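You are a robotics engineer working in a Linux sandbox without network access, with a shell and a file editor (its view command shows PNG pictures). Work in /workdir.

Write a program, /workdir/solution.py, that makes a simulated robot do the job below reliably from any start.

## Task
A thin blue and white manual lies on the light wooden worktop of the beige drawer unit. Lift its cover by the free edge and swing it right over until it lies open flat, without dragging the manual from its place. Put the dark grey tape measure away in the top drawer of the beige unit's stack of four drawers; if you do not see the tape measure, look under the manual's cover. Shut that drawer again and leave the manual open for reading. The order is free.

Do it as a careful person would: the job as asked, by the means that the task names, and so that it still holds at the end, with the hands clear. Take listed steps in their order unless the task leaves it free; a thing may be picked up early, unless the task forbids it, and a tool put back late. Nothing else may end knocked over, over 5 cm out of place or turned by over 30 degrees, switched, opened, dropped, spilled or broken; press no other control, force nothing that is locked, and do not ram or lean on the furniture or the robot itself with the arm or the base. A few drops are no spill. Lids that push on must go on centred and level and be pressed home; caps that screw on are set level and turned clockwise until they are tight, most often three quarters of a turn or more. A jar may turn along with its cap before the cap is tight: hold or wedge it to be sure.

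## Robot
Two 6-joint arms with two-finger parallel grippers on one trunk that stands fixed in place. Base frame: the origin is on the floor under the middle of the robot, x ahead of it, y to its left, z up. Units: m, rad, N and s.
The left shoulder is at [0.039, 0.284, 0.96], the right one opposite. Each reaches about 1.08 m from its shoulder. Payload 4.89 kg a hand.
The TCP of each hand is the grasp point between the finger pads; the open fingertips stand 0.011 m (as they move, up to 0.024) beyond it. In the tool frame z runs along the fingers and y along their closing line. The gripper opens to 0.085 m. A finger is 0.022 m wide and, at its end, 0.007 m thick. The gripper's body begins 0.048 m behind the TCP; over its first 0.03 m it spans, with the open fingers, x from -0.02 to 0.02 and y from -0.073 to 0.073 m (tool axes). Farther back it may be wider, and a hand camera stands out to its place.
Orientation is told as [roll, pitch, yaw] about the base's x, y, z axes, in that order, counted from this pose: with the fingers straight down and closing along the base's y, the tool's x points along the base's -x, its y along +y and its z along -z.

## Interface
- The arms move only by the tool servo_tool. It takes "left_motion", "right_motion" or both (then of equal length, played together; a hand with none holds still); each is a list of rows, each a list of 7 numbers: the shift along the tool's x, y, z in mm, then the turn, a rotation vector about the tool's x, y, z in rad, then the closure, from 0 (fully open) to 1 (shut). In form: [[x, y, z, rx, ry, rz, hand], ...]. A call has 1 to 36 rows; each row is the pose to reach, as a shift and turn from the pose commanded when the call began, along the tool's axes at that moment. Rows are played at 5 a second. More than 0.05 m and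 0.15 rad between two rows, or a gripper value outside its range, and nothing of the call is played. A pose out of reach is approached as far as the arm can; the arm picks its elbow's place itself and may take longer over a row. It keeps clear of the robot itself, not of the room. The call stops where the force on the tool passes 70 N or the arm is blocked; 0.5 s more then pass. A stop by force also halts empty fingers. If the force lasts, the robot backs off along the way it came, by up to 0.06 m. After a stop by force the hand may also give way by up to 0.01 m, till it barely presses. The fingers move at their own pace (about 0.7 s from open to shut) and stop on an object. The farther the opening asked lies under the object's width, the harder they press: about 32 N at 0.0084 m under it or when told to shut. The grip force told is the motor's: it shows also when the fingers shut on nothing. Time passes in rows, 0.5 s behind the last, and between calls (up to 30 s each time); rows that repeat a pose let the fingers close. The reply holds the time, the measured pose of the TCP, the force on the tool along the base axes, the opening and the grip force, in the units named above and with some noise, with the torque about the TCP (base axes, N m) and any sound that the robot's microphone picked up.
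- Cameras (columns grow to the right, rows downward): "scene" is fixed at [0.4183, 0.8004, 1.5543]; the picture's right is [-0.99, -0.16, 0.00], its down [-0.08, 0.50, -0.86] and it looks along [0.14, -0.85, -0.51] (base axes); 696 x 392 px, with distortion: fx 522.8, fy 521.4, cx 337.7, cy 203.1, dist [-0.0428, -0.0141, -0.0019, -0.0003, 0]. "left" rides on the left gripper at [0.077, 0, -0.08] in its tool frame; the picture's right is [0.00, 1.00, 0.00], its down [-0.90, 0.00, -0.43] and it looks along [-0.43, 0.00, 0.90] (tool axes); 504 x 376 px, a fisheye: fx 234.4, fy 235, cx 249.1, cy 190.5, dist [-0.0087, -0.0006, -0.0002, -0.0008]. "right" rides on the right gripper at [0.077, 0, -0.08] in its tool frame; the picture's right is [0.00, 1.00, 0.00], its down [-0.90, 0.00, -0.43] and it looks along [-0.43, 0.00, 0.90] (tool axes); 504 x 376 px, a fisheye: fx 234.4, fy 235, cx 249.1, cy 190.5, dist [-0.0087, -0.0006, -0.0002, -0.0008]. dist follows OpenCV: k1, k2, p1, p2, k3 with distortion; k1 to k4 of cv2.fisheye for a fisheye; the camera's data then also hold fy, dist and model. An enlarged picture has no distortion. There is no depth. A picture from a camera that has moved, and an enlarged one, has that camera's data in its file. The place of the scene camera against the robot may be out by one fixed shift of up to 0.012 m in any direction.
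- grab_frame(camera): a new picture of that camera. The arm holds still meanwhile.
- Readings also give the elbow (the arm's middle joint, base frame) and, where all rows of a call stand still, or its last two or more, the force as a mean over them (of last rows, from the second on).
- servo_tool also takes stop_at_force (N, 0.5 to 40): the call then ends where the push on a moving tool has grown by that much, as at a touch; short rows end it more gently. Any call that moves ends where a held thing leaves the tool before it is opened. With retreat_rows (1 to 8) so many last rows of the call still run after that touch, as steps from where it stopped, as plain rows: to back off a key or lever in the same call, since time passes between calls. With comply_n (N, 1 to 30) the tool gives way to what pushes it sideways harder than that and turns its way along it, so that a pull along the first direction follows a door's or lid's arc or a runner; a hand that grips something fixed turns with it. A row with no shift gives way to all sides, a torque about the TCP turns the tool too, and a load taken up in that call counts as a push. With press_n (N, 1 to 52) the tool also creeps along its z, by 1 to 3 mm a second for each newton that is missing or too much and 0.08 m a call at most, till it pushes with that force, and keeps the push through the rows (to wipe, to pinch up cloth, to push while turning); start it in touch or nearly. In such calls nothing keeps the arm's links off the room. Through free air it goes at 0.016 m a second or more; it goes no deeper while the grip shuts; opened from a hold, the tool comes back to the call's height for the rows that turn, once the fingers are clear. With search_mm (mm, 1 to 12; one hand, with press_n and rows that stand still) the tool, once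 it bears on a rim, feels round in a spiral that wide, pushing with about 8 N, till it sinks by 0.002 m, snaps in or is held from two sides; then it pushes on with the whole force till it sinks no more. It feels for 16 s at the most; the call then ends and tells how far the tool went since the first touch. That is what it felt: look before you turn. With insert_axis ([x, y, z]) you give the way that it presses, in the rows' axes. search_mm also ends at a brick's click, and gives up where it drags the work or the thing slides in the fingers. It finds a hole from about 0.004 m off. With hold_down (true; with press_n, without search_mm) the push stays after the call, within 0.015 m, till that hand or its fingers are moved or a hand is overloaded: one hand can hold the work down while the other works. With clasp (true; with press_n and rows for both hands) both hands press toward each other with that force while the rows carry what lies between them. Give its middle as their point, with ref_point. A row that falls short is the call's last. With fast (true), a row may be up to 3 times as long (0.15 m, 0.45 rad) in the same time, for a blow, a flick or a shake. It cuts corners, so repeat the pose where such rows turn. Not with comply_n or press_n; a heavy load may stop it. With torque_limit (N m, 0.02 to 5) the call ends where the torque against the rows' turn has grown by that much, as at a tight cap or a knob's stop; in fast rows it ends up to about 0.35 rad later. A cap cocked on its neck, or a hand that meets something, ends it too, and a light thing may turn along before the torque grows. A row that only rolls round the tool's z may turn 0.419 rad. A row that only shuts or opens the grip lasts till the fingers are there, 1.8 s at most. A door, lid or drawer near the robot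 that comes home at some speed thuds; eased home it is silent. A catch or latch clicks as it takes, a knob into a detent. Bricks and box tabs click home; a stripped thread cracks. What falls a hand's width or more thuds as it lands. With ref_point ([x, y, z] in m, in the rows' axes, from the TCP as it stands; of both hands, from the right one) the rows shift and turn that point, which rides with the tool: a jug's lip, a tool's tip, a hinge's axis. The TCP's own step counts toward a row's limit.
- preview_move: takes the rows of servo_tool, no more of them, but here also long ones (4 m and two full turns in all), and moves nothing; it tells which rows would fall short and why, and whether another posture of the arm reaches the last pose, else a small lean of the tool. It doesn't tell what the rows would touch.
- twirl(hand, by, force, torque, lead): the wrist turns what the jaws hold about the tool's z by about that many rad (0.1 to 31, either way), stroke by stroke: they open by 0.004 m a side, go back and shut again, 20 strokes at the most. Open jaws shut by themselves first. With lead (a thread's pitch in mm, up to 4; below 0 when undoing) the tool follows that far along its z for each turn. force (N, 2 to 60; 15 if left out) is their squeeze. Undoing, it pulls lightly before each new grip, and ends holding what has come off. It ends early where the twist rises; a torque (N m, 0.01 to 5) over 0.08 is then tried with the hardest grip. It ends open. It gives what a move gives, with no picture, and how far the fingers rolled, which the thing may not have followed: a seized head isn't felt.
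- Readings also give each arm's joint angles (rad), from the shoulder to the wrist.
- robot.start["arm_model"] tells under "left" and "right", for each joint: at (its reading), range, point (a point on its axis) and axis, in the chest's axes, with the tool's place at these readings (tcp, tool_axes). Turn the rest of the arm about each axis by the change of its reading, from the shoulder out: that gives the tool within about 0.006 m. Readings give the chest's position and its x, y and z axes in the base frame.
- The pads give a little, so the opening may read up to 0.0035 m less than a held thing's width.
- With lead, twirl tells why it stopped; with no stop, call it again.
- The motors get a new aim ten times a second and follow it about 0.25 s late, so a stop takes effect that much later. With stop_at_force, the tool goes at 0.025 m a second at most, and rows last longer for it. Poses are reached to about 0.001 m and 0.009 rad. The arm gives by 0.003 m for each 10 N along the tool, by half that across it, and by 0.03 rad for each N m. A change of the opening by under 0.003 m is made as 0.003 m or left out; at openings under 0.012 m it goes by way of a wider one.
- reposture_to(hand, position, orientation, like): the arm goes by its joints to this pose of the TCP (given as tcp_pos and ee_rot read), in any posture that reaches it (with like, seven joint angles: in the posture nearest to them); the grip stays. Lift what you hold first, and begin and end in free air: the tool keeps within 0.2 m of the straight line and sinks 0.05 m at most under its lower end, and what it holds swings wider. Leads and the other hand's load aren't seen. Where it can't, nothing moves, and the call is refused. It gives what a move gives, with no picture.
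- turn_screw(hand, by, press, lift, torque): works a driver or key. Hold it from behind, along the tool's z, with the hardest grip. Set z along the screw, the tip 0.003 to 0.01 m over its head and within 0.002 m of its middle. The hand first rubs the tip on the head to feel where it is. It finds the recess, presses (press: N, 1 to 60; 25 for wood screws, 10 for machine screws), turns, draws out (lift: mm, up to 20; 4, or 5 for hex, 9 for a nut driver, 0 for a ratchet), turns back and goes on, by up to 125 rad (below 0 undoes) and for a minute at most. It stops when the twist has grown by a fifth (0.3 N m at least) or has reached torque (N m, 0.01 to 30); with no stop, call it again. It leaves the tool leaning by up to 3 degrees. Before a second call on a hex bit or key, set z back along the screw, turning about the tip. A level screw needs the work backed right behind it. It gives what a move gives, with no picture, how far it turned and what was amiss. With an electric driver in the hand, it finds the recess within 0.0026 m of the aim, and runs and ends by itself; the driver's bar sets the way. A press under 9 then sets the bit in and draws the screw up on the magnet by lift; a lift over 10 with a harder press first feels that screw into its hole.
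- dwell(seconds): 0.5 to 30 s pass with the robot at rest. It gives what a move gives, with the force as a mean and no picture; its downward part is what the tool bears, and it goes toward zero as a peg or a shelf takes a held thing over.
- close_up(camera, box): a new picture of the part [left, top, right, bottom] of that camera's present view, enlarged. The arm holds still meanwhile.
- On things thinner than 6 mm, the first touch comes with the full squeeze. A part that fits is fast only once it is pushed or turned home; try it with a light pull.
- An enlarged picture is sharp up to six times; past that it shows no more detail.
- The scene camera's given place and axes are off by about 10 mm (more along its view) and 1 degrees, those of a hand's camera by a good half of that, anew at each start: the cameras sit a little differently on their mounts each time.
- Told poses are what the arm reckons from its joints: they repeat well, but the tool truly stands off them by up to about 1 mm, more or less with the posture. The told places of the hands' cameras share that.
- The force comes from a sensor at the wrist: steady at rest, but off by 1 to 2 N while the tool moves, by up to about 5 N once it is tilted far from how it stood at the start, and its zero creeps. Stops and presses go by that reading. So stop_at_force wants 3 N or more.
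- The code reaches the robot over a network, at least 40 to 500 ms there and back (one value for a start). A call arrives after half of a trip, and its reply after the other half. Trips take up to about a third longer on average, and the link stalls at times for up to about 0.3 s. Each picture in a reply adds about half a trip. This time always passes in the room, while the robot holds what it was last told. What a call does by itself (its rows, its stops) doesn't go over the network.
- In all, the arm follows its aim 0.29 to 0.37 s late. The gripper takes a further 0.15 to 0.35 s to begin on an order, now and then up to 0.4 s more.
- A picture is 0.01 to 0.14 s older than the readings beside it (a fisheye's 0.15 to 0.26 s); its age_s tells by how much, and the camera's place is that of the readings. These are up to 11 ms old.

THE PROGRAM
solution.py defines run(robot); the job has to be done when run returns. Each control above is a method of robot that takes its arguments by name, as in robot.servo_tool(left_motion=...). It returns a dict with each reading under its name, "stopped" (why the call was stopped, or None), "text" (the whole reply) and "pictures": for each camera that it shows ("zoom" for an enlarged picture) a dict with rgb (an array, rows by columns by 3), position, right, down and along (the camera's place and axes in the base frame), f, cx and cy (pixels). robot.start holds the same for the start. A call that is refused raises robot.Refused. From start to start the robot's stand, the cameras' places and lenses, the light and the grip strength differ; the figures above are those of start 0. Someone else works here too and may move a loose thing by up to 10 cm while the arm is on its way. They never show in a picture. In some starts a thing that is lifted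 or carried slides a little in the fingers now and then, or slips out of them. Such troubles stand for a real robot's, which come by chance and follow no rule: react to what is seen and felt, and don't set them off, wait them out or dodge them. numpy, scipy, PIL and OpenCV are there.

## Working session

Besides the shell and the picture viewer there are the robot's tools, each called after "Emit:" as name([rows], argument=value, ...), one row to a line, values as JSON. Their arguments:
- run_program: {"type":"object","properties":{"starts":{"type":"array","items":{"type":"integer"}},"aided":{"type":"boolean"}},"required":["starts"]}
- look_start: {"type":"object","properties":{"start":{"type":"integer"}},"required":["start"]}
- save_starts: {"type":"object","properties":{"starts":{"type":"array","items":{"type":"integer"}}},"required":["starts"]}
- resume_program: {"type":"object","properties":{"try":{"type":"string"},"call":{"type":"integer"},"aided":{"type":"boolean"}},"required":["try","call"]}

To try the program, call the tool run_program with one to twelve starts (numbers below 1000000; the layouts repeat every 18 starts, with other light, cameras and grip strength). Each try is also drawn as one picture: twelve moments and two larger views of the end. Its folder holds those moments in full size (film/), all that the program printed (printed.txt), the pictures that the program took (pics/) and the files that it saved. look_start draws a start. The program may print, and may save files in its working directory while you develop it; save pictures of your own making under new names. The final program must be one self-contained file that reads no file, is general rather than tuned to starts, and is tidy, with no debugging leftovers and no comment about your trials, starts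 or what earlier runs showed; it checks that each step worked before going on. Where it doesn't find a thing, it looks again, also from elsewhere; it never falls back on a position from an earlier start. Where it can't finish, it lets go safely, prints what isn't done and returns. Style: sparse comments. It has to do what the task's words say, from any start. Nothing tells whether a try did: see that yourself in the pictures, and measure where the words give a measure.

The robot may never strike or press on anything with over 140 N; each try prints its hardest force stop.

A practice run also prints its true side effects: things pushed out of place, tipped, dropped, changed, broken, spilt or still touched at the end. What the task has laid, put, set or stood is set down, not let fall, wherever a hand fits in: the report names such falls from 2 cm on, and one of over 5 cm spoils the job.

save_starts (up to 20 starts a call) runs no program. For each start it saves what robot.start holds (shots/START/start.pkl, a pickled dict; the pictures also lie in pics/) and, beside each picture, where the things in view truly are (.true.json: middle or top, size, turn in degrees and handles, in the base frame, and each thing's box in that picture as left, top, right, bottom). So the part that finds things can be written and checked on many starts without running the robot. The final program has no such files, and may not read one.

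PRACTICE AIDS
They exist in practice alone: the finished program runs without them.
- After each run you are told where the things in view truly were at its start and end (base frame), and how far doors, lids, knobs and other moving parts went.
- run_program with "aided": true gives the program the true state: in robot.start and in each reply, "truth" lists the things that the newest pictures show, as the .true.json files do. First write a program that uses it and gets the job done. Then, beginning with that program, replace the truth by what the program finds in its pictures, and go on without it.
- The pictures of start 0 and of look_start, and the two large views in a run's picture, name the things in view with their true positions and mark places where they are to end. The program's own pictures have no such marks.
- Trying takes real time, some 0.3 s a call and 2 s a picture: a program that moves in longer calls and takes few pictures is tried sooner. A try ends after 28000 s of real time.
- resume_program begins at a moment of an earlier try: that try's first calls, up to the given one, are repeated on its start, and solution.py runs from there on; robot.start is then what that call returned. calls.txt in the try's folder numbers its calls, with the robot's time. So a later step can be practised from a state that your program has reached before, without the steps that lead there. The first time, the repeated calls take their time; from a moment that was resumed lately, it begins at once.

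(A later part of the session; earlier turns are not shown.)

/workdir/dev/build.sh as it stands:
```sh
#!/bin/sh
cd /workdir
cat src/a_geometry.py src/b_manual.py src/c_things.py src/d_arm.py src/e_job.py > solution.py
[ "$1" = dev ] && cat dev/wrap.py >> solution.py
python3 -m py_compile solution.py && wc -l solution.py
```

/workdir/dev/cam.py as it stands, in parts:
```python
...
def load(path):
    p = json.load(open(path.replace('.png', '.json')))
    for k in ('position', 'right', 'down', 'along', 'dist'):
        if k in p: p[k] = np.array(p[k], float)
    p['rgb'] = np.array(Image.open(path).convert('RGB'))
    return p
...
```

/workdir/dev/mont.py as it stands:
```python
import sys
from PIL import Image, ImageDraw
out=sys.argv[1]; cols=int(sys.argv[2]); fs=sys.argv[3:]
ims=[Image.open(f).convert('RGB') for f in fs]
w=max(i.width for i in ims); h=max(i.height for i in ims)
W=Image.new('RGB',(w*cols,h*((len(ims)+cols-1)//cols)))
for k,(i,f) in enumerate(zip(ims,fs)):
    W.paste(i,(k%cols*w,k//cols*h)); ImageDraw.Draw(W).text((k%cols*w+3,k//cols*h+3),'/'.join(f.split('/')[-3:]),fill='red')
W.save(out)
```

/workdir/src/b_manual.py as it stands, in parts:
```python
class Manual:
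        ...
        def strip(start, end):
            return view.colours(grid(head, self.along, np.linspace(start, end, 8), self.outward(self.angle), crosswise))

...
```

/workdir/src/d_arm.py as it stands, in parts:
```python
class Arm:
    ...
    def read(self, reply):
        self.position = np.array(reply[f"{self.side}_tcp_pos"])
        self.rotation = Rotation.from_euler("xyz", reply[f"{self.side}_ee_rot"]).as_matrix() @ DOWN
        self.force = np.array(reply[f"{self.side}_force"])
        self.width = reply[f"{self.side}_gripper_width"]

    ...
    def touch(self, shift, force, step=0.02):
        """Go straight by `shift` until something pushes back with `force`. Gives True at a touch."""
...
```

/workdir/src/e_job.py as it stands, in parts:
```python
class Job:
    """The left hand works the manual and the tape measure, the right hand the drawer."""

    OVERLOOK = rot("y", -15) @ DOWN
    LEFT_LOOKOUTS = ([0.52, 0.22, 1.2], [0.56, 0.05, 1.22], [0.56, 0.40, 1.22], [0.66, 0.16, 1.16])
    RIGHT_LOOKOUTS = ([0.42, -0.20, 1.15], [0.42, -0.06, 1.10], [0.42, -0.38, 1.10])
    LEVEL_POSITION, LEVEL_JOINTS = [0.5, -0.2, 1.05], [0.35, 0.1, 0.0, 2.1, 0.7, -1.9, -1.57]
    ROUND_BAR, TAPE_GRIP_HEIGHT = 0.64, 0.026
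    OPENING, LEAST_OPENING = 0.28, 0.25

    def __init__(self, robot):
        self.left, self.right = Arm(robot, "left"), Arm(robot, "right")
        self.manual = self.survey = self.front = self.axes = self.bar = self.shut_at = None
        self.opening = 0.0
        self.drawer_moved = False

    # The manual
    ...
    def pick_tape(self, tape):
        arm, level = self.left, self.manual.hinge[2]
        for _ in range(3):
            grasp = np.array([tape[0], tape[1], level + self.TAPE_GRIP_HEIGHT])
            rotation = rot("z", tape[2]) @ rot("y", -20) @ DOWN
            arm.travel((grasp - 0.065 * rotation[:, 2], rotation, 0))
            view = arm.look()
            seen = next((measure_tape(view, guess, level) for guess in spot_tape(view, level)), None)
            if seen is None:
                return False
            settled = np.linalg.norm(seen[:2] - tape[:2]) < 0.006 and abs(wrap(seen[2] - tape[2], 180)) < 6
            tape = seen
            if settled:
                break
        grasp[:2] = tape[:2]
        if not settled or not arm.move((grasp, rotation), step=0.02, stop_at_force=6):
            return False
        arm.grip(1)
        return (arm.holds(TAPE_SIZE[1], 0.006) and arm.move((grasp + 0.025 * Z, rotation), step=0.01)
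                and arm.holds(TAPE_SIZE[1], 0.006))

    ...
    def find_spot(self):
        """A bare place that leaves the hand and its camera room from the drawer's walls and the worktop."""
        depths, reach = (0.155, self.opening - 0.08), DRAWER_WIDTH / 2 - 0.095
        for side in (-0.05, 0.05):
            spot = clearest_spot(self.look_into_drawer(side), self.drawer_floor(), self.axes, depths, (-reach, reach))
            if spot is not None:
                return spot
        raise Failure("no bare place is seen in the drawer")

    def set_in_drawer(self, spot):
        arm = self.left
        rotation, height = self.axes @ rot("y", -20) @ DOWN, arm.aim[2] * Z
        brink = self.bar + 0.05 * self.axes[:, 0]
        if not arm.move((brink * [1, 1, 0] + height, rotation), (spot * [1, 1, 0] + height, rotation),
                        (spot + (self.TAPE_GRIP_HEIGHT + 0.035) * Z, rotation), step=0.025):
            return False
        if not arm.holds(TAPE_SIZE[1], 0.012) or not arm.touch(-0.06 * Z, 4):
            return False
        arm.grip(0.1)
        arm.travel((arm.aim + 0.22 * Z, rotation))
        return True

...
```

View /workdir/runs/009_start21/film.png

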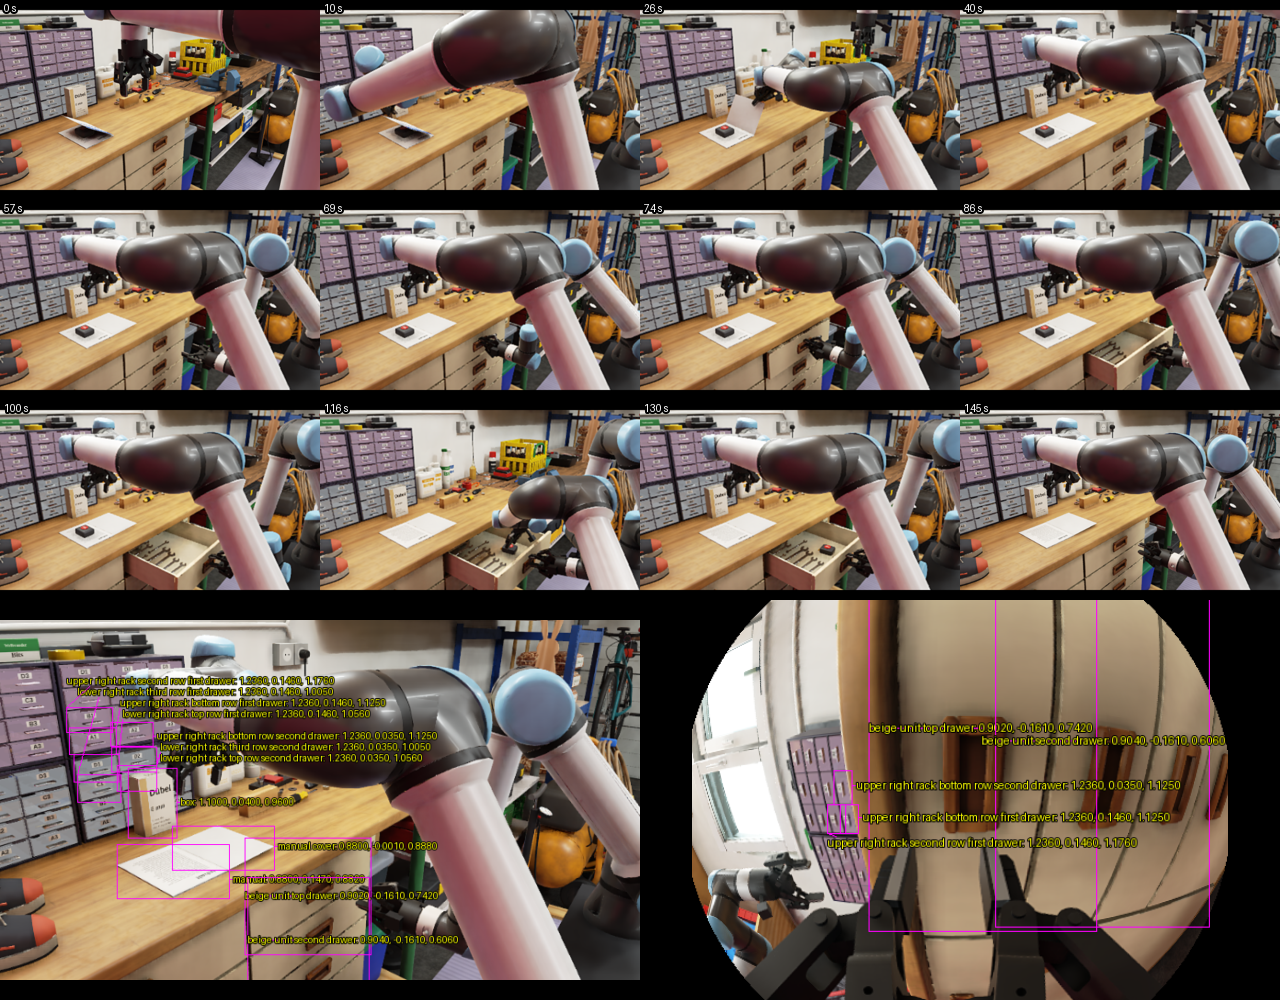

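```bash
cd /workdir; ls runs/009_start21/film; python3 - <<'E'
from PIL import Image
import glob,pickle,numpy as np
f=sorted(glob.glob('runs/009_start21/film/*'))
im=Image.open([x for x in f if '116' in x][0] if any('116' in x for x in f) else f[9]); print(im.size)
W,H=im.size
a=im.crop((int(W*.5),int(H*.5),int(W*.85),H)).resize((int(W*.35)*4,int(H*.5)*4),Image.LANCZOS)
P=pickle.load(open('runs/009_start21/pics.pkl','rb'))
b=Image.fromarray([p for w,c,p,t in P if 'tape_in' in w and c=='zoom'][0]['rgb'])
o=Image.new('RGB',(a.width+b.width,max(a.height,b.height))); o.paste(a,(0,0)); o.paste(b,(a.width,0)); o.save('view/m.png')
E
```

```text
00_0s.png
01_10s.png
02_26s.png
03_40s.png
04_57s.png
05_69s.png
06_74s.png
07_86s.png
08_100s.png
09_116s.png
10_130s.png
11_145s.png
(640, 400)
```

View /workdir/view/m.png

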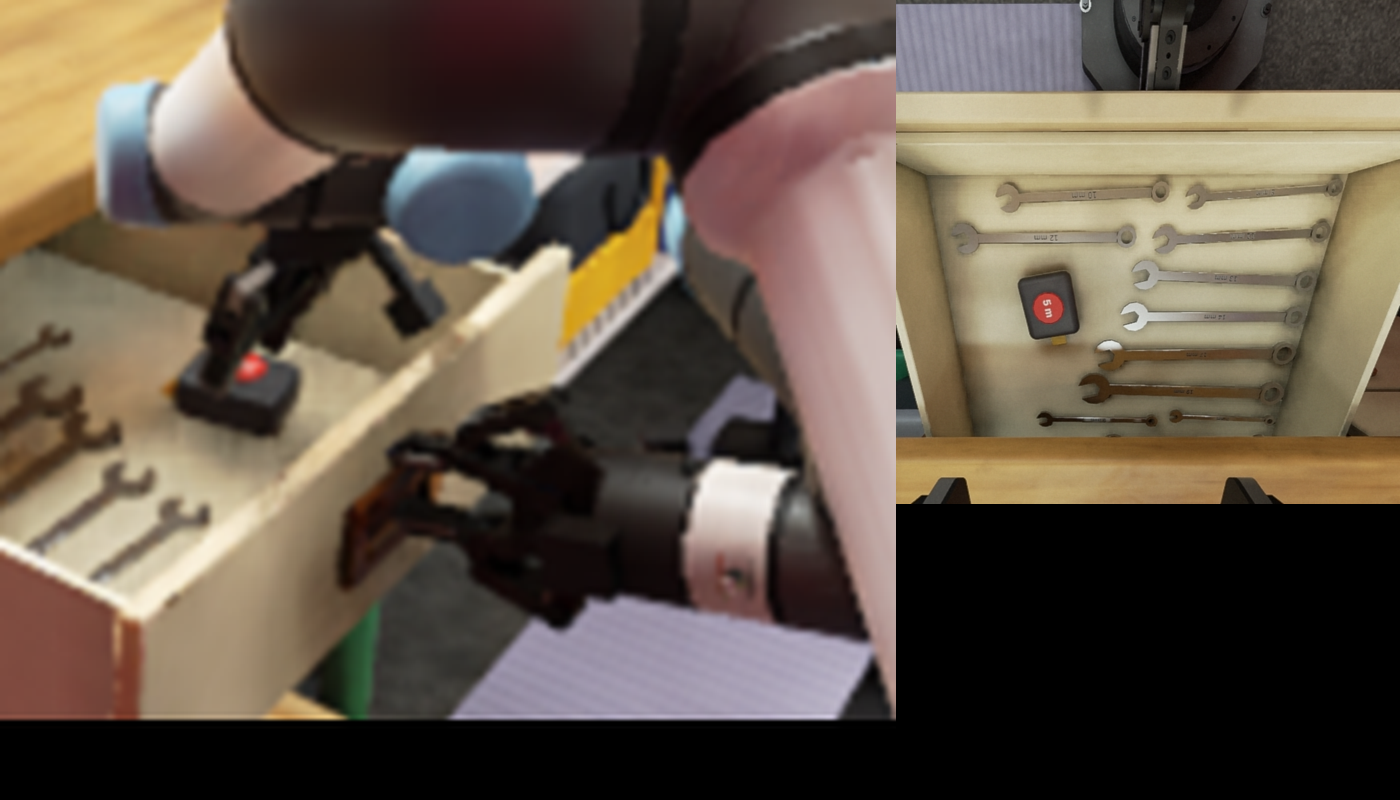

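```bash
cd /workdir; grep -n "11[0-9]\.[0-9] s\|10[5-9]\.[0-9] s" runs/009_start21/calls.txt; cat > solution.py <<'E'
import numpy as np
def run(robot):
    def show(r):
        for t in r.get('truth', []):
            if t['name'] in ('tape measure','beige unit top drawer'): print(t)
    show(robot.grab_frame(camera='left'))
    print(robot.start['left_tcp_pos'])
    r = robot.servo_tool(left_motion=[[-4*.342*i,0,4*.94*i,0,0,0,1] for i in range(1,12)], stop_at_force=4)
    print(r['left_tcp_pos'], r['left_force'], r['left_moment'], r['stopped'])
    show(robot.grab_frame(camera='left'))
E
```

```text
67:67 105.4 s servo_tool
68:68 107.5 s servo_tool
69:69 108.9 s servo_tool
70:70 115.7 s servo_tool
71:71 117.4 s servo_tool
72:72 119.2 s servo_tool
```

Emit:
resume_program(try="009_start21", call=70, aided=true)

```text
start 21: the program ran to its end; ended at 118 s after 3 calls; force stops 0; side effects: tape measure is still touched; picture: runs/010_start21/film.png
truly, at the start (base frame, m): manual cover middle [0.88, 0.139, 0.924], turned to 32.7 degrees (shut 0.0, open 178.0); beige unit top drawer middle [0.902, -0.161, 0.742], slid to 0.0 (shut 0.0, open 0.4); tape measure middle [0.888, 0.155, 0.899], turned 0.0 degrees
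truly, at the end (base frame, m): manual cover middle [0.88, -0.001, 0.888], turned to 178.0 degrees (shut 0.0, open 178.0); beige unit top drawer middle [0.625, -0.161, 0.742], slid to 0.2774 (shut 0.0, open 0.4); tape measure middle [0.593, -0.254, 0.729], turned 10.0 degrees; beige unit top drawer inside top [0.69, -0.161, 0.713], turned -90.0 degrees; spanner middle [0.506, -0.258, 0.716], turned -90.0 degrees; spanner middle [0.466, -0.217, 0.716], turned -88.0 degrees; spanner middle [0.735, -0.198, 0.716], turned -91.0 degrees; spanner middle [0.505, -0.045, 0.716], turned -88.0 degrees; spanner middle [0.639, -0.076, 0.716], turned -89.0 degrees; spanner middle [0.592, -0.06, 0.716], turned -90.0 degrees; spanner middle [0.548, -0.055, 0.716], turned -92.0 degrees; spanner middle [0.69, -0.086, 0.717], turned -92.0 degrees; spanner middle [0.777, -0.071, 0.716], turned -89.0 degrees; spanner middle [0.733, -0.024, 0.716], turned -93.0 degrees; spanner middle [0.827, -0.081, 0.716], turned -91.0 degrees; beige unit second drawer middle [0.904, -0.161, 0.606], slid to 0.0 (shut 0.0, open 0.4)
truly, parts that move: manual cover turns from 0 (shut) to 178 (open) degrees: 32.7 at the start, 32.7 to 178 on the way, 178 at the end; beige unit top drawer slides from 0 (shut) to 400 (open) mm: 0 at the start, 0 to 277.4 on the way, 277.4 at the end; beige unit wide drawer slides from 0 (shut) to 400 (open) mm: 0 at the start, 0 to 0 on the way, 0 at the end; lower left rack third row third drawer slides from 0 (shut) to 122 (open) mm: -0 at the start, -0 to -0 on the way, -0 at the end; lower left rack second row third drawer slides from 0 (shut) to 122 (open) mm: 0 at the start, 0 to 0 on the way, 0 at the end; lower left rack top row third drawer slides from 0 (shut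) to 122 (open) mm: -0 at the start, -0 to -0 on the way, -0 at the end; lower right rack third row first drawer slides from 0 (shut) to 122 (open) mm: -0 at the start, -0 to -0 on the way, -0 at the end; lower left rack bottom row third drawer slides from 0 (shut) to 122 (open) mm: 0 at the start, 0 to 0 on the way, 0 at the end
{'name': 'beige unit top drawer', 'centre': [0.625, -0.161, 0.742], 'handles': [[0.414, -0.16, 0.787]], 'moves': 'slides', 'axis': [-1.0, 0.0, 0.0], 'now': 0.2774, 'shut_open': [0.0, 0.4]}
{'name': 'tape measure', 'centre': [0.583, -0.254, 0.74], 'size': [0.085, 0.06, 0.03], 'yaw': 10.0, 'tilt': 2, 'foot_top_z': [0.724, 0.756]}
[0.5703, -0.2569, 0.7736]
[0.5806, -0.257, 0.7625] [0.1, 1.6, 1.3] [-0.16, -0.04, -0.07] stopped in row 6 (left hand): the force on the tool changed by as much as was asked; the commanded pose now lies on the row's line, as far along as the tool got
{'name': 'beige unit top drawer', 'centre': [0.625, -0.161, 0.742], 'handles': [[0.414, -0.16, 0.787]], 'moves': 'slides', 'axis': [-1.0, 0.0, 0.0], 'now': 0.2774, 'shut_open': [0.0, 0.4]}
{'name': 'tape measure', 'centre': [0.593, -0.254, 0.729], 'size': [0.085, 0.06, 0.03], 'yaw': 10.0, 'tilt': 2, 'foot_top_z': [0.713, 0.745]}
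```

```bash
cd /workdir; ls runs/010_start21/pics; python3 dev/mont.py view/m.png 2 $(ls runs/010_start21/pics/*.png | tail -2)
```

```text
089_left.json
089_left.png
091_left.json
091_left.png
```

View /workdir/view/m.png

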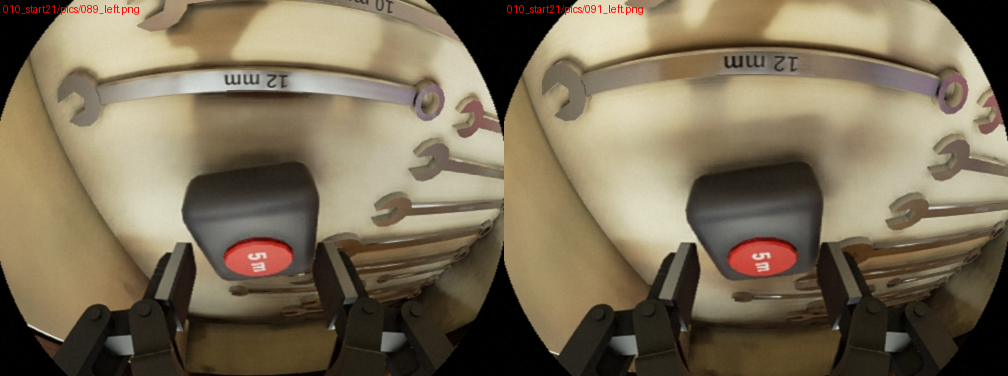

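```bash
cd /workdir; python3 - <<'E'
s=open('src/e_job.py').read()
s=s.replace("OPENING, LEAST_OPENING = 0.28, 0.25","OPENING, LEAST_OPENING = 0.28, 0.26")
s=s.replace("(0.155, self.opening - 0.08)","(0.168, self.opening - 0.085)")
s=s.replace("grasp + 0.025 * Z","grasp + 0.04 * Z")
s=s.replace("(self.TAPE_GRIP_HEIGHT + 0.035) * Z","(self.TAPE_GRIP_HEIGHT + 0.05) * Z").replace("arm.touch(-0.06 * Z, 4)","arm.touch(-0.075 * Z, 4)")
open('src/e_job.py','w').write(s)
E
dev/build.sh dev
cat > dev/summ.py <<'E'
import sys,glob,re
for d in sorted(glob.glob('/workdir/runs/%s_start*'%sys.argv[1]),key=lambda d:int(d.split('start')[1])):
    L=open(d+'/out.txt').read().split('\n'); o=[d.split('start')[1]]
    pos=lambda l:[float(x) for x in re.search(r't [\d.]+ \[(.*?)\]',l).group(1).split(',')]
    for l in L:
        if 'touch<set_in' in l: o.append('set z%.3f w%s'%(pos(l)[2],l.split(' w ')[1][:6]))
        if 'touch<shut' in l: o.append('shut %.4f'%pos(l)[0])
        if 'touch<take' in l: o.append('take %.4f y%.4f z%.4f'%tuple(pos(l)))
        if ' w ' in l and l.startswith(('servo','repos')):
            tail=l.split(' w ')[1].split(' ',1)[1].strip()
            if tail and not ('touch<' in l and 'changed by' in tail and 'thud' not in tail): o.append('\n     !! '+l.split()[2][:40]+' '+str(pos(l))+' '+tail[-70:]+'\n    ')
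        if l.startswith('   =') and (l.endswith(('None','False','[]'))): o.append('?'+l.split()[1])
    n=lambda k:sum(k in l for l in L)
    o.append('finds %d picks %d'%(n('travel<find_manual'),n('grip<pick_tape')))
    print(' | '.join(o),open(d+'/printed.txt').read().strip())
E
```

```text
887 solution.py
```

Emit:
run_program(starts=[22,23,24,25,26,27,28,29,30,31])

```text
start 22: the program ran to its end; ended at 148 s after 86 calls; force stops 0; side effects: none; picture: runs/011_start22/film.png
truly, at the start (base frame, m): manual cover middle [0.93, 0.189, 0.924], turned to 32.7 degrees (shut 0.0, open 178.0); beige unit top drawer middle [0.952, -0.111, 0.742], slid to 0.0 (shut 0.0, open 0.4); tape measure middle [0.938, 0.205, 0.899], turned 0.0 degrees
truly, at the end (base frame, m): manual cover middle [0.93, 0.049, 0.888], turned to 178.0 degrees (shut 0.0, open 178.0); beige unit top drawer middle [0.952, -0.111, 0.742], slid to -0.0 (shut 0.0, open 0.4); tape measure middle [0.921, -0.218, 0.728], turned 0.0 degrees; manual middle [0.93, 0.197, 0.882], turned 90.0 degrees; spanner middle [0.881, -0.005, 0.716], turned -94.0 degrees; box middle [1.15, 0.09, 0.96], turned -90.0 degrees; spanner middle [0.924, -0.01, 0.716], turned -91.0 degrees; spanner middle [0.971, -0.026, 0.716], turned -90.0 degrees; beige unit second drawer middle [0.954, -0.111, 0.606], slid to 0.0 (shut 0.0, open 0.4); lower right rack top row first drawer middle [1.286, 0.196, 1.056], slid to 0.0 (shut 0.0, open 0.122); upper right rack bottom row first drawer middle [1.286, 0.196, 1.125], slid to -0.0 (shut 0.0, open 0.122); lower right rack top row second drawer middle [1.286, 0.085, 1.056], slid to 0.0 (shut 0.0, open 0.122); upper right rack bottom row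 second drawer middle [1.286, 0.085, 1.125], slid to 0.0 (shut 0.0, open 0.122); lower right rack third row first drawer middle [1.286, 0.196, 1.005], slid to -0.0 (shut 0.0, open 0.122); upper right rack second row first drawer middle [1.286, 0.196, 1.176], slid to 0.0 (shut 0.0, open 0.122); lower right rack third row second drawer middle [1.286, 0.085, 1.005], slid to -0.0 (shut 0.0, open 0.122)
truly, parts that move: manual cover turns from 0 (shut) to 178 (open) degrees: 32.7 at the start, 32.7 to 178 on the way, 178 at the end; beige unit top drawer slides from 0 (shut) to 400 (open) mm: 0 at the start, 0 to 277.3 on the way, -0 at the end; beige unit wide drawer slides from 0 (shut) to 400 (open) mm: 0 at the start, 0 to 0 on the way, 0 at the end; lower left rack third row third drawer slides from 0 (shut) to 122 (open) mm: -0 at the start, -0 to -0 on the way, -0 at the end; lower left rack second row third drawer slides from 0 (shut) to 122 (open) mm: 0 at the start, 0 to 0 on the way, 0 at the end; lower left rack top row third drawer slides from 0 (shut) to 122 (open) mm: -0 at the start, -0 to -0 on the way, -0 at the end; lower left rack bottom row third drawer slides from 0 (shut) to 122 (open) mm: 0 at the start, 0 to 0 on the way, 0 at the end; lower right rack third row first drawer slides from 0 (shut) to 122 (open) mm: -0 at the start, -0 to -0 on the way, -0 at the end

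start 23: the program ran to its end; ended at 168 s after 101 calls; force stops 0; side effects: none; picture: runs/011_start23/film.png
truly, at the start (base frame, m): manual cover middle [0.93, 0.139, 0.924], turned to 32.7 degrees (shut 0.0, open 178.0); beige unit top drawer middle [0.952, -0.161, 0.742], slid to 0.0 (shut 0.0, open 0.4); tape measure middle [0.938, 0.155, 0.899], turned 0.0 degrees
truly, at the end (base frame, m): manual cover middle [0.93, 0.002, 0.888], turned to 178.0 degrees (shut 0.0, open 178.0); beige unit top drawer middle [0.952, -0.161, 0.742], slid to -0.0 (shut 0.0, open 0.4); tape measure middle [0.924, -0.26, 0.728], turned 1.0 degrees; manual middle [0.93, 0.15, 0.882], turned 90.0 degrees; spanner middle [0.883, -0.055, 0.716], turned -93.0 degrees; box middle [1.15, 0.04, 0.96], turned -90.0 degrees; spanner middle [0.929, -0.06, 0.716], turned -91.0 degrees; spanner middle [0.976, -0.076, 0.716], turned -90.0 degrees; beige unit second drawer middle [0.954, -0.161, 0.606], slid to 0.0 (shut 0.0, open 0.4); lower right rack top row first drawer middle [1.286, 0.146, 1.056], slid to 0.0 (shut 0.0, open 0.122); upper right rack bottom row first drawer middle [1.286, 0.146, 1.125], slid to -0.0 (shut 0.0, open 0.122); lower right rack top row second drawer middle [1.286, 0.035, 1.056], slid to 0.0 (shut 0.0, open 0.122); upper right rack bottom row second drawer middle [1.286, 0.035, 1.125], slid to 0.0 (shut 0.0, open 0.122); lower right rack third row first drawer middle [1.286, 0.146, 1.005], slid to -0.0 (shut 0.0, open 0.122); upper right rack second row first drawer middle [1.286, 0.146, 1.176], slid to 0.0 (shut 0.0, open 0.122); lower right rack third row second drawer middle [1.286, 0.035, 1.005], slid to -0.0 (shut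 0.0, open 0.122)
truly, parts that move: manual cover turns from 0 (shut) to 178 (open) degrees: 32.7 at the start, 32.7 to 178 on the way, 178 at the end; beige unit top drawer slides from 0 (shut) to 400 (open) mm: 0 at the start, 0 to 276.4 on the way, -0 at the end; beige unit wide drawer slides from 0 (shut) to 400 (open) mm: 0 at the start, 0 to 0 on the way, 0 at the end; lower left rack third row third drawer slides from 0 (shut) to 122 (open) mm: -0 at the start, -0 to -0 on the way, -0 at the end; lower left rack second row third drawer slides from 0 (shut) to 122 (open) mm: 0 at the start, 0 to 0 on the way, 0 at the end; lower left rack top row third drawer slides from 0 (shut) to 122 (open) mm: -0 at the start, -0 to -0 on the way, -0 at the end; lower left rack bottom row third drawer slides from 0 (shut) to 122 (open) mm: 0 at the start, 0 to 0 on the way, 0 at the end; lower right rack third row first drawer slides from 0 (shut) to 122 (open) mm: -0 at the start, -0 to -0 on the way, -0 at the end

start 24: the program ran to its end; ended at 135 s after 86 calls; force stops 0; side effects: none; picture: runs/011_start24/film.png
truly, at the start (base frame, m): manual cover middle [0.88, 0.139, 0.924], turned to 32.7 degrees (shut 0.0, open 178.0); beige unit top drawer middle [0.902, -0.161, 0.742], slid to 0.0 (shut 0.0, open 0.4); tape measure middle [0.888, 0.155, 0.899], turned 0.0 degrees
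truly, at the end (base frame, m): manual cover middle [0.879, 0.003, 0.888], turned to 178.0 degrees (shut 0.0, open 178.0); beige unit top drawer middle [0.902, -0.161, 0.742], slid to -0.0 (shut 0.0, open 0.4); tape measure middle [0.877, -0.273, 0.728], turned 0.0 degrees; manual middle [0.88, 0.151, 0.882], turned 90.0 degrees; spanner middle [0.791, -0.045, 0.716], turned -89.0 degrees; spanner middle [0.834, -0.055, 0.716], turned -93.0 degrees; box middle [1.1, 0.04, 0.96], turned -90.0 degrees; spanner middle [0.877, -0.06, 0.716], turned -91.0 degrees; spanner middle [0.925, -0.076, 0.716], turned -90.0 degrees; beige unit second drawer middle [0.904, -0.161, 0.606], slid to 0.0 (shut 0.0, open 0.4); wire connector middle [1.214, 0.147, 0.949], turned -94.0 degrees; lower right rack top row first drawer middle [1.236, 0.146, 1.056], slid to 0.0 (shut 0.0, open 0.122); upper right rack bottom row first drawer middle [1.236, 0.146, 1.125], slid to -0.0 (shut 0.0, open 0.122); lower right rack top row second drawer middle [1.236, 0.035, 1.056], slid to 0.0 (shut 0.0, open 0.122); upper right rack bottom row second drawer middle [1.236, 0.035, 1.125], slid to 0.0 (shut 0.0, open 0.122); lower right rack third row first drawer middle [1.236, 0.146, 1.005], slid to -0.0 (shut 0.0, open 0.122)
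truly, parts that move: manual cover turns from 0 (shut) to 178 (open) degrees: 32.7 at the start, 32.7 to 178 on the way, 178 at the end; beige unit top drawer slides from 0 (shut) to 400 (open) mm: 0 at the start, 0 to 277.7 on the way, -0 at the end; beige unit wide drawer slides from 0 (shut) to 400 (open) mm: 0 at the start, 0 to 0 on the way, 0 at the end; lower left rack third row third drawer slides from 0 (shut) to 122 (open) mm: -0 at the start, -0 to -0 on the way, -0 at the end; lower left rack second row third drawer slides from 0 (shut) to 122 (open) mm: 0 at the start, 0 to 0 on the way, 0 at the end; lower left rack top row third drawer slides from 0 (shut) to 122 (open) mm: -0 at the start, -0 to -0 on the way, -0 at the end; lower left rack bottom row third drawer slides from 0 (shut) to 122 (open) mm: 0 at the start, 0 to 0 on the way, 0 at the end; lower right rack third row first drawer slides from 0 (shut) to 122 (open) mm: -0 at the start, -0 to -0 on the way, -0 at the end

start 25: the program ran to its end; ended at 182 s after 108 calls; force stops 0; side effects: none; picture: runs/011_start25/film.png
truly, at the start (base frame, m): manual cover middle [0.93, 0.189, 0.924], turned to 32.7 degrees (shut 0.0, open 178.0); beige unit top drawer middle [0.952, -0.111, 0.742], slid to 0.0 (shut 0.0, open 0.4); tape measure middle [0.938, 0.205, 0.899], turned 0.0 degrees
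truly, at the end (base frame, m): manual cover middle [0.93, 0.053, 0.888], turned to 178.0 degrees (shut 0.0, open 178.0); beige unit top drawer middle [0.952, -0.111, 0.742], slid to -0.0 (shut 0.0, open 0.4); tape measure middle [0.922, -0.213, 0.728], turned 0.0 degrees; manual middle [0.931, 0.201, 0.882], turned 90.0 degrees; spanner middle [0.845, 0.005, 0.716], turned -89.0 degrees; spanner middle [0.887, -0.005, 0.716], turned -94.0 degrees; box middle [1.15, 0.09, 0.96], turned -90.0 degrees; spanner middle [0.931, -0.01, 0.716], turned -92.0 degrees; spanner middle [0.977, -0.026, 0.716], turned -89.0 degrees; beige unit second drawer middle [0.954, -0.111, 0.606], slid to 0.0 (shut 0.0, open 0.4); lower right rack top row first drawer middle [1.286, 0.196, 1.056], slid to 0.0 (shut 0.0, open 0.122); upper right rack bottom row first drawer middle [1.286, 0.196, 1.125], slid to -0.0 (shut 0.0, open 0.122); lower right rack top row second drawer middle [1.286, 0.085, 1.056], slid to 0.0 (shut 0.0, open 0.122); upper right rack bottom row second drawer middle [1.286, 0.085, 1.125], slid to 0.0 (shut 0.0, open 0.122); lower right rack third row first drawer middle [1.286, 0.196, 1.005], slid to -0.0 (shut 0.0, open 0.122); upper right rack second row first drawer middle [1.286, 0.196, 1.176], slid to 0.0 (shut 0.0, open 0.122)
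truly, parts that move: manual cover turns from 0 (shut) to 178 (open) degrees: 32.7 at the start, 32.7 to 178 on the way, 178 at the end; beige unit top drawer slides from 0 (shut) to 400 (open) mm: 0 at the start, 0 to 276 on the way, -0 at the end; beige unit wide drawer slides from 0 (shut) to 400 (open) mm: 0 at the start, 0 to 0 on the way, 0 at the end; lower left rack third row third drawer slides from 0 (shut) to 122 (open) mm: -0 at the start, -0 to -0 on the way, -0 at the end; lower left rack second row third drawer slides from 0 (shut) to 122 (open) mm: 0 at the start, 0 to 0 on the way, 0 at the end; lower left rack top row third drawer slides from 0 (shut) to 122 (open) mm: -0 at the start, -0 to -0 on the way, -0 at the end; lower left rack bottom row third drawer slides from 0 (shut) to 122 (open) mm: 0 at the start, 0 to 0 on the way, 0 at the end; lower right rack third row first drawer slides from 0 (shut) to 122 (open) mm: -0 at the start, -0 to -0 on the way, -0 at the end

start 26: the program ran to its end; ended at 131 s after 86 calls; force stops 0; side effects: none; picture: runs/011_start26/film.png
truly, at the start (base frame, m): manual cover middle [0.93, 0.139, 0.924], turned to 32.7 degrees (shut 0.0, open 178.0); beige unit top drawer middle [0.952, -0.161, 0.742], slid to 0.0 (shut 0.0, open 0.4); tape measure middle [0.938, 0.155, 0.899], turned 0.0 degrees
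truly, at the end (base frame, m): manual cover middle [0.93, 0.0, 0.888], turned to 178.0 degrees (shut 0.0, open 178.0); beige unit top drawer middle [0.952, -0.161, 0.742], slid to -0.0 (shut 0.0, open 0.4); tape measure middle [0.915, -0.275, 0.728], turned -1.0 degrees; manual middle [0.93, 0.148, 0.882], turned 90.0 degrees; spanner middle [0.879, -0.055, 0.716], turned -93.0 degrees; box middle [1.15, 0.04, 0.96], turned -90.0 degrees; spanner middle [0.923, -0.06, 0.716], turned -91.0 degrees; spanner middle [0.97, -0.076, 0.716], turned -89.0 degrees; beige unit second drawer middle [0.954, -0.161, 0.606], slid to 0.0 (shut 0.0, open 0.4); wall plug middle [1.264, 0.033, 1.049], turned -88.0 degrees; wire connector middle [1.264, 0.147, 0.949], turned -94.0 degrees; lower right rack top row first drawer middle [1.286, 0.146, 1.056], slid to 0.0 (shut 0.0, open 0.122); upper right rack bottom row first drawer middle [1.286, 0.146, 1.125], slid to -0.0 (shut 0.0, open 0.122); lower right rack top row second drawer middle [1.286, 0.035, 1.056], slid to 0.0 (shut 0.0, open 0.122); upper right rack bottom row second drawer middle [1.286, 0.035, 1.125], slid to 0.0 (shut 0.0, open 0.122); lower right rack third row first drawer middle [1.286, 0.146, 1.005], slid to -0.0 (shut 0.0, open 0.122)
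truly, parts that move: manual cover turns from 0 (shut) to 178 (open) degrees: 32.7 at the start, 32.7 to 178 on the way, 178 at the end; beige unit top drawer slides from 0 (shut) to 400 (open) mm: 0 at the start, 0 to 277.6 on the way, -0 at the end; beige unit wide drawer slides from 0 (shut) to 400 (open) mm: 0 at the start, 0 to 0 on the way, 0 at the end; lower left rack third row third drawer slides from 0 (shut) to 122 (open) mm: -0 at the start, -0 to -0 on the way, -0 at the end; lower left rack second row third drawer slides from 0 (shut) to 122 (open) mm: 0 at the start, 0 to 0 on the way, 0 at the end; lower left rack top row third drawer slides from 0 (shut) to 122 (open) mm: -0 at the start, -0 to -0 on the way, -0 at the end; lower left rack bottom row third drawer slides from 0 (shut) to 122 (open) mm: 0 at the start, 0 to 0 on the way, 0 at the end; lower right rack third row first drawer slides from 0 (shut) to 122 (open) mm: -0 at the start, -0 to -0 on the way, -0 at the end

start 27: the program ran to its end; ended at 184 s after 86 calls; force stops 0; side effects: none; picture: runs/011_start27/film.png
truly, at the start (base frame, m): manual cover middle [0.88, 0.139, 0.924], turned to 32.7 degrees (shut 0.0, open 178.0); beige unit top drawer middle [0.902, -0.161, 0.742], slid to 0.0 (shut 0.0, open 0.4); tape measure middle [0.888, 0.155, 0.899], turned 0.0 degrees
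truly, at the end (base frame, m): manual cover middle [0.879, 0.002, 0.888], turned to 178.0 degrees (shut 0.0, open 178.0); beige unit top drawer middle [0.902, -0.161, 0.742], slid to -0.0 (shut 0.0, open 0.4); tape measure middle [0.877, -0.275, 0.728], turned 0.0 degrees; manual middle [0.88, 0.15, 0.882], turned 90.0 degrees; spanner middle [0.834, -0.055, 0.716], turned -93.0 degrees; box middle [1.1, 0.04, 0.96], turned -90.0 degrees; spanner middle [0.878, -0.06, 0.716], turned -90.0 degrees; spanner middle [0.924, -0.076, 0.716], turned -89.0 degrees; beige unit second drawer middle [0.904, -0.161, 0.606], slid to 0.0 (shut 0.0, open 0.4); lower right rack top row first drawer middle [1.236, 0.146, 1.056], slid to 0.0 (shut 0.0, open 0.122); upper right rack bottom row first drawer middle [1.236, 0.146, 1.125], slid to -0.0 (shut 0.0, open 0.122); lower right rack top row second drawer middle [1.236, 0.035, 1.056], slid to 0.0 (shut 0.0, open 0.122); upper right rack bottom row second drawer middle [1.236, 0.035, 1.125], slid to 0.0 (shut 0.0, open 0.122); lower right rack third row first drawer middle [1.236, 0.146, 1.005], slid to -0.0 (shut 0.0, open 0.122); upper right rack second row first drawer middle [1.236, 0.146, 1.176], slid to 0.0 (shut 0.0, open 0.122); lower right rack third row second drawer middle [1.236, 0.035, 1.005], slid to -0.0 (shut 0.0, open 0.122)
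truly, parts that move: manual cover turns from 0 (shut) to 178 (open) degrees: 32.7 at the start, 32.7 to 178 on the way, 178 at the end; beige unit top drawer slides from 0 (shut) to 400 (open) mm: 0 at the start, 0 to 278.2 on the way, -0 at the end; beige unit wide drawer slides from 0 (shut) to 400 (open) mm: 0 at the start, 0 to 0 on the way, 0 at the end; lower left rack third row third drawer slides from 0 (shut) to 122 (open) mm: -0 at the start, -0 to -0 on the way, -0 at the end; lower left rack second row third drawer slides from 0 (shut) to 122 (open) mm: 0 at the start, 0 to 0 on the way, 0 at the end; lower left rack top row third drawer slides from 0 (shut) to 122 (open) mm: -0 at the start, -0 to -0 on the way, -0 at the end; lower left rack bottom row third drawer slides from 0 (shut) to 122 (open) mm: 0 at the start, 0 to 0 on the way, 0 at the end; lower right rack third row first drawer slides from 0 (shut) to 122 (open) mm: -0 at the start, -0 to -0 on the way, -0 at the end

start 28: the program ran to its end; ended at 214 s after 121 calls; force stops 0; side effects: none; picture: runs/011_start28/film.png
truly, at the start (base frame, m): manual cover middle [0.93, 0.189, 0.924], turned to 32.7 degrees (shut 0.0, open 178.0); beige unit top drawer middle [0.952, -0.111, 0.742], slid to 0.0 (shut 0.0, open 0.4); tape measure middle [0.938, 0.205, 0.899], turned 0.0 degrees
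truly, at the end (base frame, m): manual cover middle [0.93, 0.05, 0.888], turned to 178.0 degrees (shut 0.0, open 178.0); beige unit top drawer middle [0.952, -0.111, 0.742], slid to -0.0 (shut 0.0, open 0.4); tape measure middle [0.938, 0.202, 0.899], turned 0.0 degrees; manual middle [0.93, 0.198, 0.882], turned 90.0 degrees; box middle [1.15, 0.09, 0.96], turned -90.0 degrees; beige unit second drawer middle [0.954, -0.111, 0.606], slid to 0.0 (shut 0.0, open 0.4); wire connector middle [1.264, 0.194, 1.12], turned -94.0 degrees; washer middle [1.264, 0.197, 1.046], turned -87.0 degrees; wall plug middle [1.264, 0.087, 1.118], turned -88.0 degrees; wall plug middle [1.264, 0.083, 1.049], turned -88.0 degrees; hex bolt middle [1.264, 0.085, 1.172], turned -93.0 degrees; lower right rack top row first drawer middle [1.286, 0.196, 1.056], slid to 0.0 (shut 0.0, open 0.122); upper right rack bottom row first drawer middle [1.286, 0.196, 1.125], slid to -0.0 (shut 0.0, open 0.122); lower right rack top row second drawer middle [1.286, 0.085, 1.056], slid to 0.0 (shut 0.0, open 0.122); upper right rack bottom row second drawer middle [1.286, 0.085, 1.125], slid to 0.0 (shut 0.0, open 0.122); lower right rack third row first drawer middle [1.286, 0.196, 1.005], slid to -0.0 (shut 0.0, open 0.122)
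truly, parts that move: manual cover turns from 0 (shut) to 178 (open) degrees: 32.7 at the start, 32.7 to 178 on the way, 178 at the end; beige unit top drawer slides from 0 (shut) to 400 (open) mm: 0 at the start, 0 to 0 on the way, -0 at the end; beige unit wide drawer slides from 0 (shut) to 400 (open) mm: 0 at the start, 0 to 0 on the way, 0 at the end; lower left rack third row third drawer slides from 0 (shut) to 122 (open) mm: -0 at the start, -0 to -0 on the way, -0 at the end; lower left rack second row third drawer slides from 0 (shut) to 122 (open) mm: 0 at the start, 0 to 0 on the way, 0 at the end; lower left rack top row third drawer slides from 0 (shut) to 122 (open) mm: -0 at the start, -0 to -0 on the way, -0 at the end; lower left rack bottom row third drawer slides from 0 (shut) to 122 (open) mm: 0 at the start, 0 to 0 on the way, 0 at the end; lower right rack third row first drawer slides from 0 (shut) to 122 (open) mm: -0 at the start, -0 to -0 on the way, -0 at the end
Not done: putting the tape measure away: the drawer did not come open

start 29: the program ran to its end; ended at 157 s after 90 calls; force stops 0; side effects: none; picture: runs/011_start29/film.png
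truly, at the start (base frame, m): manual cover middle [0.93, 0.139, 0.924], turned to 32.7 degrees (shut 0.0, open 178.0); beige unit top drawer middle [0.952, -0.161, 0.742], slid to 0.0 (shut 0.0, open 0.4)
truly, at the end (base frame, m): manual cover middle [0.93, 0.001, 0.888], turned to 178.0 degrees (shut 0.0, open 178.0); beige unit top drawer middle [0.952, -0.161, 0.742], slid to -0.0 (shut 0.0, open 0.4); tape measure middle [0.915, -0.273, 0.728], turned -1.0 degrees; manual middle [0.93, 0.149, 0.882], turned 90.0 degrees; spanner middle [0.888, -0.055, 0.716], turned -92.0 degrees; box middle [1.15, 0.04, 0.96], turned -90.0 degrees; spanner middle [0.931, -0.06, 0.716], turned -91.0 degrees; spanner middle [0.977, -0.076, 0.716], turned -90.0 degrees; beige unit second drawer middle [0.954, -0.161, 0.606], slid to 0.0 (shut 0.0, open 0.4); wall plug middle [1.264, 0.037, 1.118], turned -88.0 degrees; wall plug middle [1.264, 0.033, 1.049], turned -88.0 degrees; hex bolt middle [1.264, 0.035, 1.172], turned -93.0 degrees; lower right rack top row first drawer middle [1.286, 0.146, 1.056], slid to 0.0 (shut 0.0, open 0.122); upper right rack bottom row first drawer middle [1.286, 0.146, 1.125], slid to -0.0 (shut 0.0, open 0.122); lower right rack top row second drawer middle [1.286, 0.035, 1.056], slid to 0.0 (shut 0.0, open 0.122); wall plug middle [1.264, 0.032, 1.22], turned -94.0 degrees
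truly, parts that move: manual cover turns from 0 (shut) to 178 (open) degrees: 32.7 at the start, 32.7 to 178 on the way, 178 at the end; beige unit top drawer slides from 0 (shut) to 400 (open) mm: 0 at the start, 0 to 278.6 on the way, -0 at the end; beige unit wide drawer slides from 0 (shut) to 400 (open) mm: 0 at the start, 0 to 0 on the way, 0 at the end; lower left rack third row third drawer slides from 0 (shut) to 122 (open) mm: -0 at the start, -0 to -0 on the way, -0 at the end; lower left rack second row third drawer slides from 0 (shut) to 122 (open) mm: 0 at the start, 0 to 0 on the way, 0 at the end; lower left rack top row third drawer slides from 0 (shut) to 122 (open) mm: -0 at the start, -0 to -0 on the way, -0 at the end; lower left rack bottom row third drawer slides from 0 (shut) to 122 (open) mm: 0 at the start, 0 to 0 on the way, 0 at the end; lower right rack third row first drawer slides from 0 (shut) to 122 (open) mm: -0 at the start, -0 to -0 on the way, -0 at the end
Not done: putting the tape measure away: the left arm was stopped: out of reach

start 30: the program ran to its end; ended at 160 s after 120 calls; force stops 0; side effects: none; picture: runs/011_start30/film.png
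truly, at the start (base frame, m): manual cover middle [0.88, 0.139, 0.924], turned to 32.7 degrees (shut 0.0, open 178.0); beige unit top drawer middle [0.902, -0.161, 0.742], slid to 0.0 (shut 0.0, open 0.4); tape measure middle [0.888, 0.155, 0.899], turned 0.0 degrees
truly, at the end (base frame, m): manual cover middle [0.881, 0.002, 0.888], turned to 178.0 degrees (shut 0.0, open 178.0); beige unit top drawer middle [0.902, -0.161, 0.742], slid to -0.0 (shut 0.0, open 0.4); tape measure middle [0.889, 0.155, 0.899], turned 0.0 degrees; manual middle [0.881, 0.15, 0.882], turned 90.0 degrees; spanner middle [0.837, -0.055, 0.716], turned -94.0 degrees; box middle [1.1, 0.04, 0.96], turned -90.0 degrees; spanner middle [0.881, -0.06, 0.716], turned -90.0 degrees; spanner middle [0.928, -0.076, 0.716], turned -91.0 degrees; beige unit second drawer middle [0.904, -0.161, 0.606], slid to 0.0 (shut 0.0, open 0.4); lower right rack top row first drawer middle [1.236, 0.146, 1.056], slid to 0.0 (shut 0.0, open 0.122); upper right rack bottom row first drawer middle [1.236, 0.146, 1.125], slid to -0.0 (shut 0.0, open 0.122); lower right rack top row second drawer middle [1.236, 0.035, 1.056], slid to 0.0 (shut 0.0, open 0.122); upper right rack bottom row second drawer middle [1.236, 0.035, 1.125], slid to 0.0 (shut 0.0, open 0.122); lower right rack third row first drawer middle [1.236, 0.146, 1.005], slid to -0.0 (shut 0.0, open 0.122); upper right rack second row first drawer middle [1.236, 0.146, 1.176], slid to 0.0 (shut 0.0, open 0.122); lower right rack third row second drawer middle [1.236, 0.035, 1.005], slid to -0.0 (shut 0.0, open 0.122)
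truly, parts that move: manual cover turns from 0 (shut) to 178 (open) degrees: 32.7 at the start, 32.7 to 178 on the way, 178 at the end; beige unit top drawer slides from 0 (shut) to 400 (open) mm: 0 at the start, 0 to 277 on the way, -0 at the end; beige unit wide drawer slides from 0 (shut) to 400 (open) mm: 0 at the start, 0 to 0 on the way, 0 at the end; lower left rack third row third drawer slides from 0 (shut) to 122 (open) mm: -0 at the start, -0 to -0 on the way, -0 at the end; lower left rack second row third drawer slides from 0 (shut) to 122 (open) mm: 0 at the start, 0 to 0 on the way, 0 at the end; lower left rack top row third drawer slides from 0 (shut) to 122 (open) mm: -0 at the start, -0 to -0 on the way, -0 at the end; lower left rack bottom row third drawer slides from 0 (shut) to 122 (open) mm: 0 at the start, 0 to 0 on the way, 0 at the end; lower right rack third row first drawer slides from 0 (shut) to 122 (open) mm: -0 at the start, -0 to -0 on the way, -0 at the end
Not done: putting the tape measure away: the tape measure is not seen in the drawer

start 31: the program ran to its end; ended at 159 s after 90 calls; force stops 0; side effects: none; picture: runs/011_start31/film.png
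truly, at the start (base frame, m): manual cover middle [0.93, 0.189, 0.924], turned to 32.7 degrees (shut 0.0, open 178.0); beige unit top drawer middle [0.952, -0.111, 0.742], slid to 0.0 (shut 0.0, open 0.4); tape measure middle [0.938, 0.205, 0.899], turned 0.0 degrees; manual middle [0.93, 0.2, 0.882], turned 90.0 degrees
truly, at the end (base frame, m): manual cover middle [0.93, 0.053, 0.888], turned to 178.0 degrees (shut 0.0, open 178.0); beige unit top drawer middle [0.952, -0.111, 0.742], slid to -0.0 (shut 0.0, open 0.4); tape measure middle [0.923, -0.229, 0.728], turned 0.0 degrees; manual middle [0.93, 0.201, 0.882], turned 90.0 degrees; spanner middle [0.881, -0.005, 0.716], turned -93.0 degrees; box middle [1.15, 0.09, 0.96], turned -90.0 degrees; spanner middle [0.925, -0.01, 0.716], turned -91.0 degrees; spanner middle [0.973, -0.026, 0.716], turned -90.0 degrees; beige unit second drawer middle [0.954, -0.111, 0.606], slid to 0.0 (shut 0.0, open 0.4); wire connector middle [1.264, 0.197, 0.949], turned -94.0 degrees; lower right rack top row first drawer middle [1.286, 0.196, 1.056], slid to 0.0 (shut 0.0, open 0.122); upper right rack bottom row first drawer middle [1.286, 0.196, 1.125], slid to -0.0 (shut 0.0, open 0.122); lower right rack top row second drawer middle [1.286, 0.085, 1.056], slid to 0.0 (shut 0.0, open 0.122); upper right rack bottom row second drawer middle [1.286, 0.085, 1.125], slid to 0.0 (shut 0.0, open 0.122); lower right rack third row first drawer middle [1.286, 0.196, 1.005], slid to -0.0 (shut 0.0, open 0.122); wire connector middle [1.294, 0.196, 1.12], turned -92.0 degrees
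truly, parts that move: manual cover turns from 0 (shut) to 178 (open) degrees: 32.7 at the start, 32.7 to 178 on the way, 178 at the end; beige unit top drawer slides from 0 (shut) to 400 (open) mm: 0 at the start, 0 to 277.2 on the way, -0 at the end; beige unit wide drawer slides from 0 (shut) to 400 (open) mm: 0 at the start, 0 to 0 on the way, 0 at the end; lower left rack third row third drawer slides from 0 (shut) to 122 (open) mm: -0 at the start, -0 to -0 on the way, -0 at the end; lower left rack second row third drawer slides from 0 (shut) to 122 (open) mm: 0 at the start, 0 to 0 on the way, 0 at the end; lower left rack top row third drawer slides from 0 (shut) to 122 (open) mm: -0 at the start, -0 to -0 on the way, -0 at the end; lower left rack bottom row third drawer slides from 0 (shut) to 122 (open) mm: 0 at the start, 0 to 0 on the way, 0 at the end; lower right rack third row first drawer slides from 0 (shut) to 122 (open) mm: -0 at the start, -0 to -0 on the way, -0 at the end
Not done: putting the tape measure away: the left arm was stopped: out of reach
```

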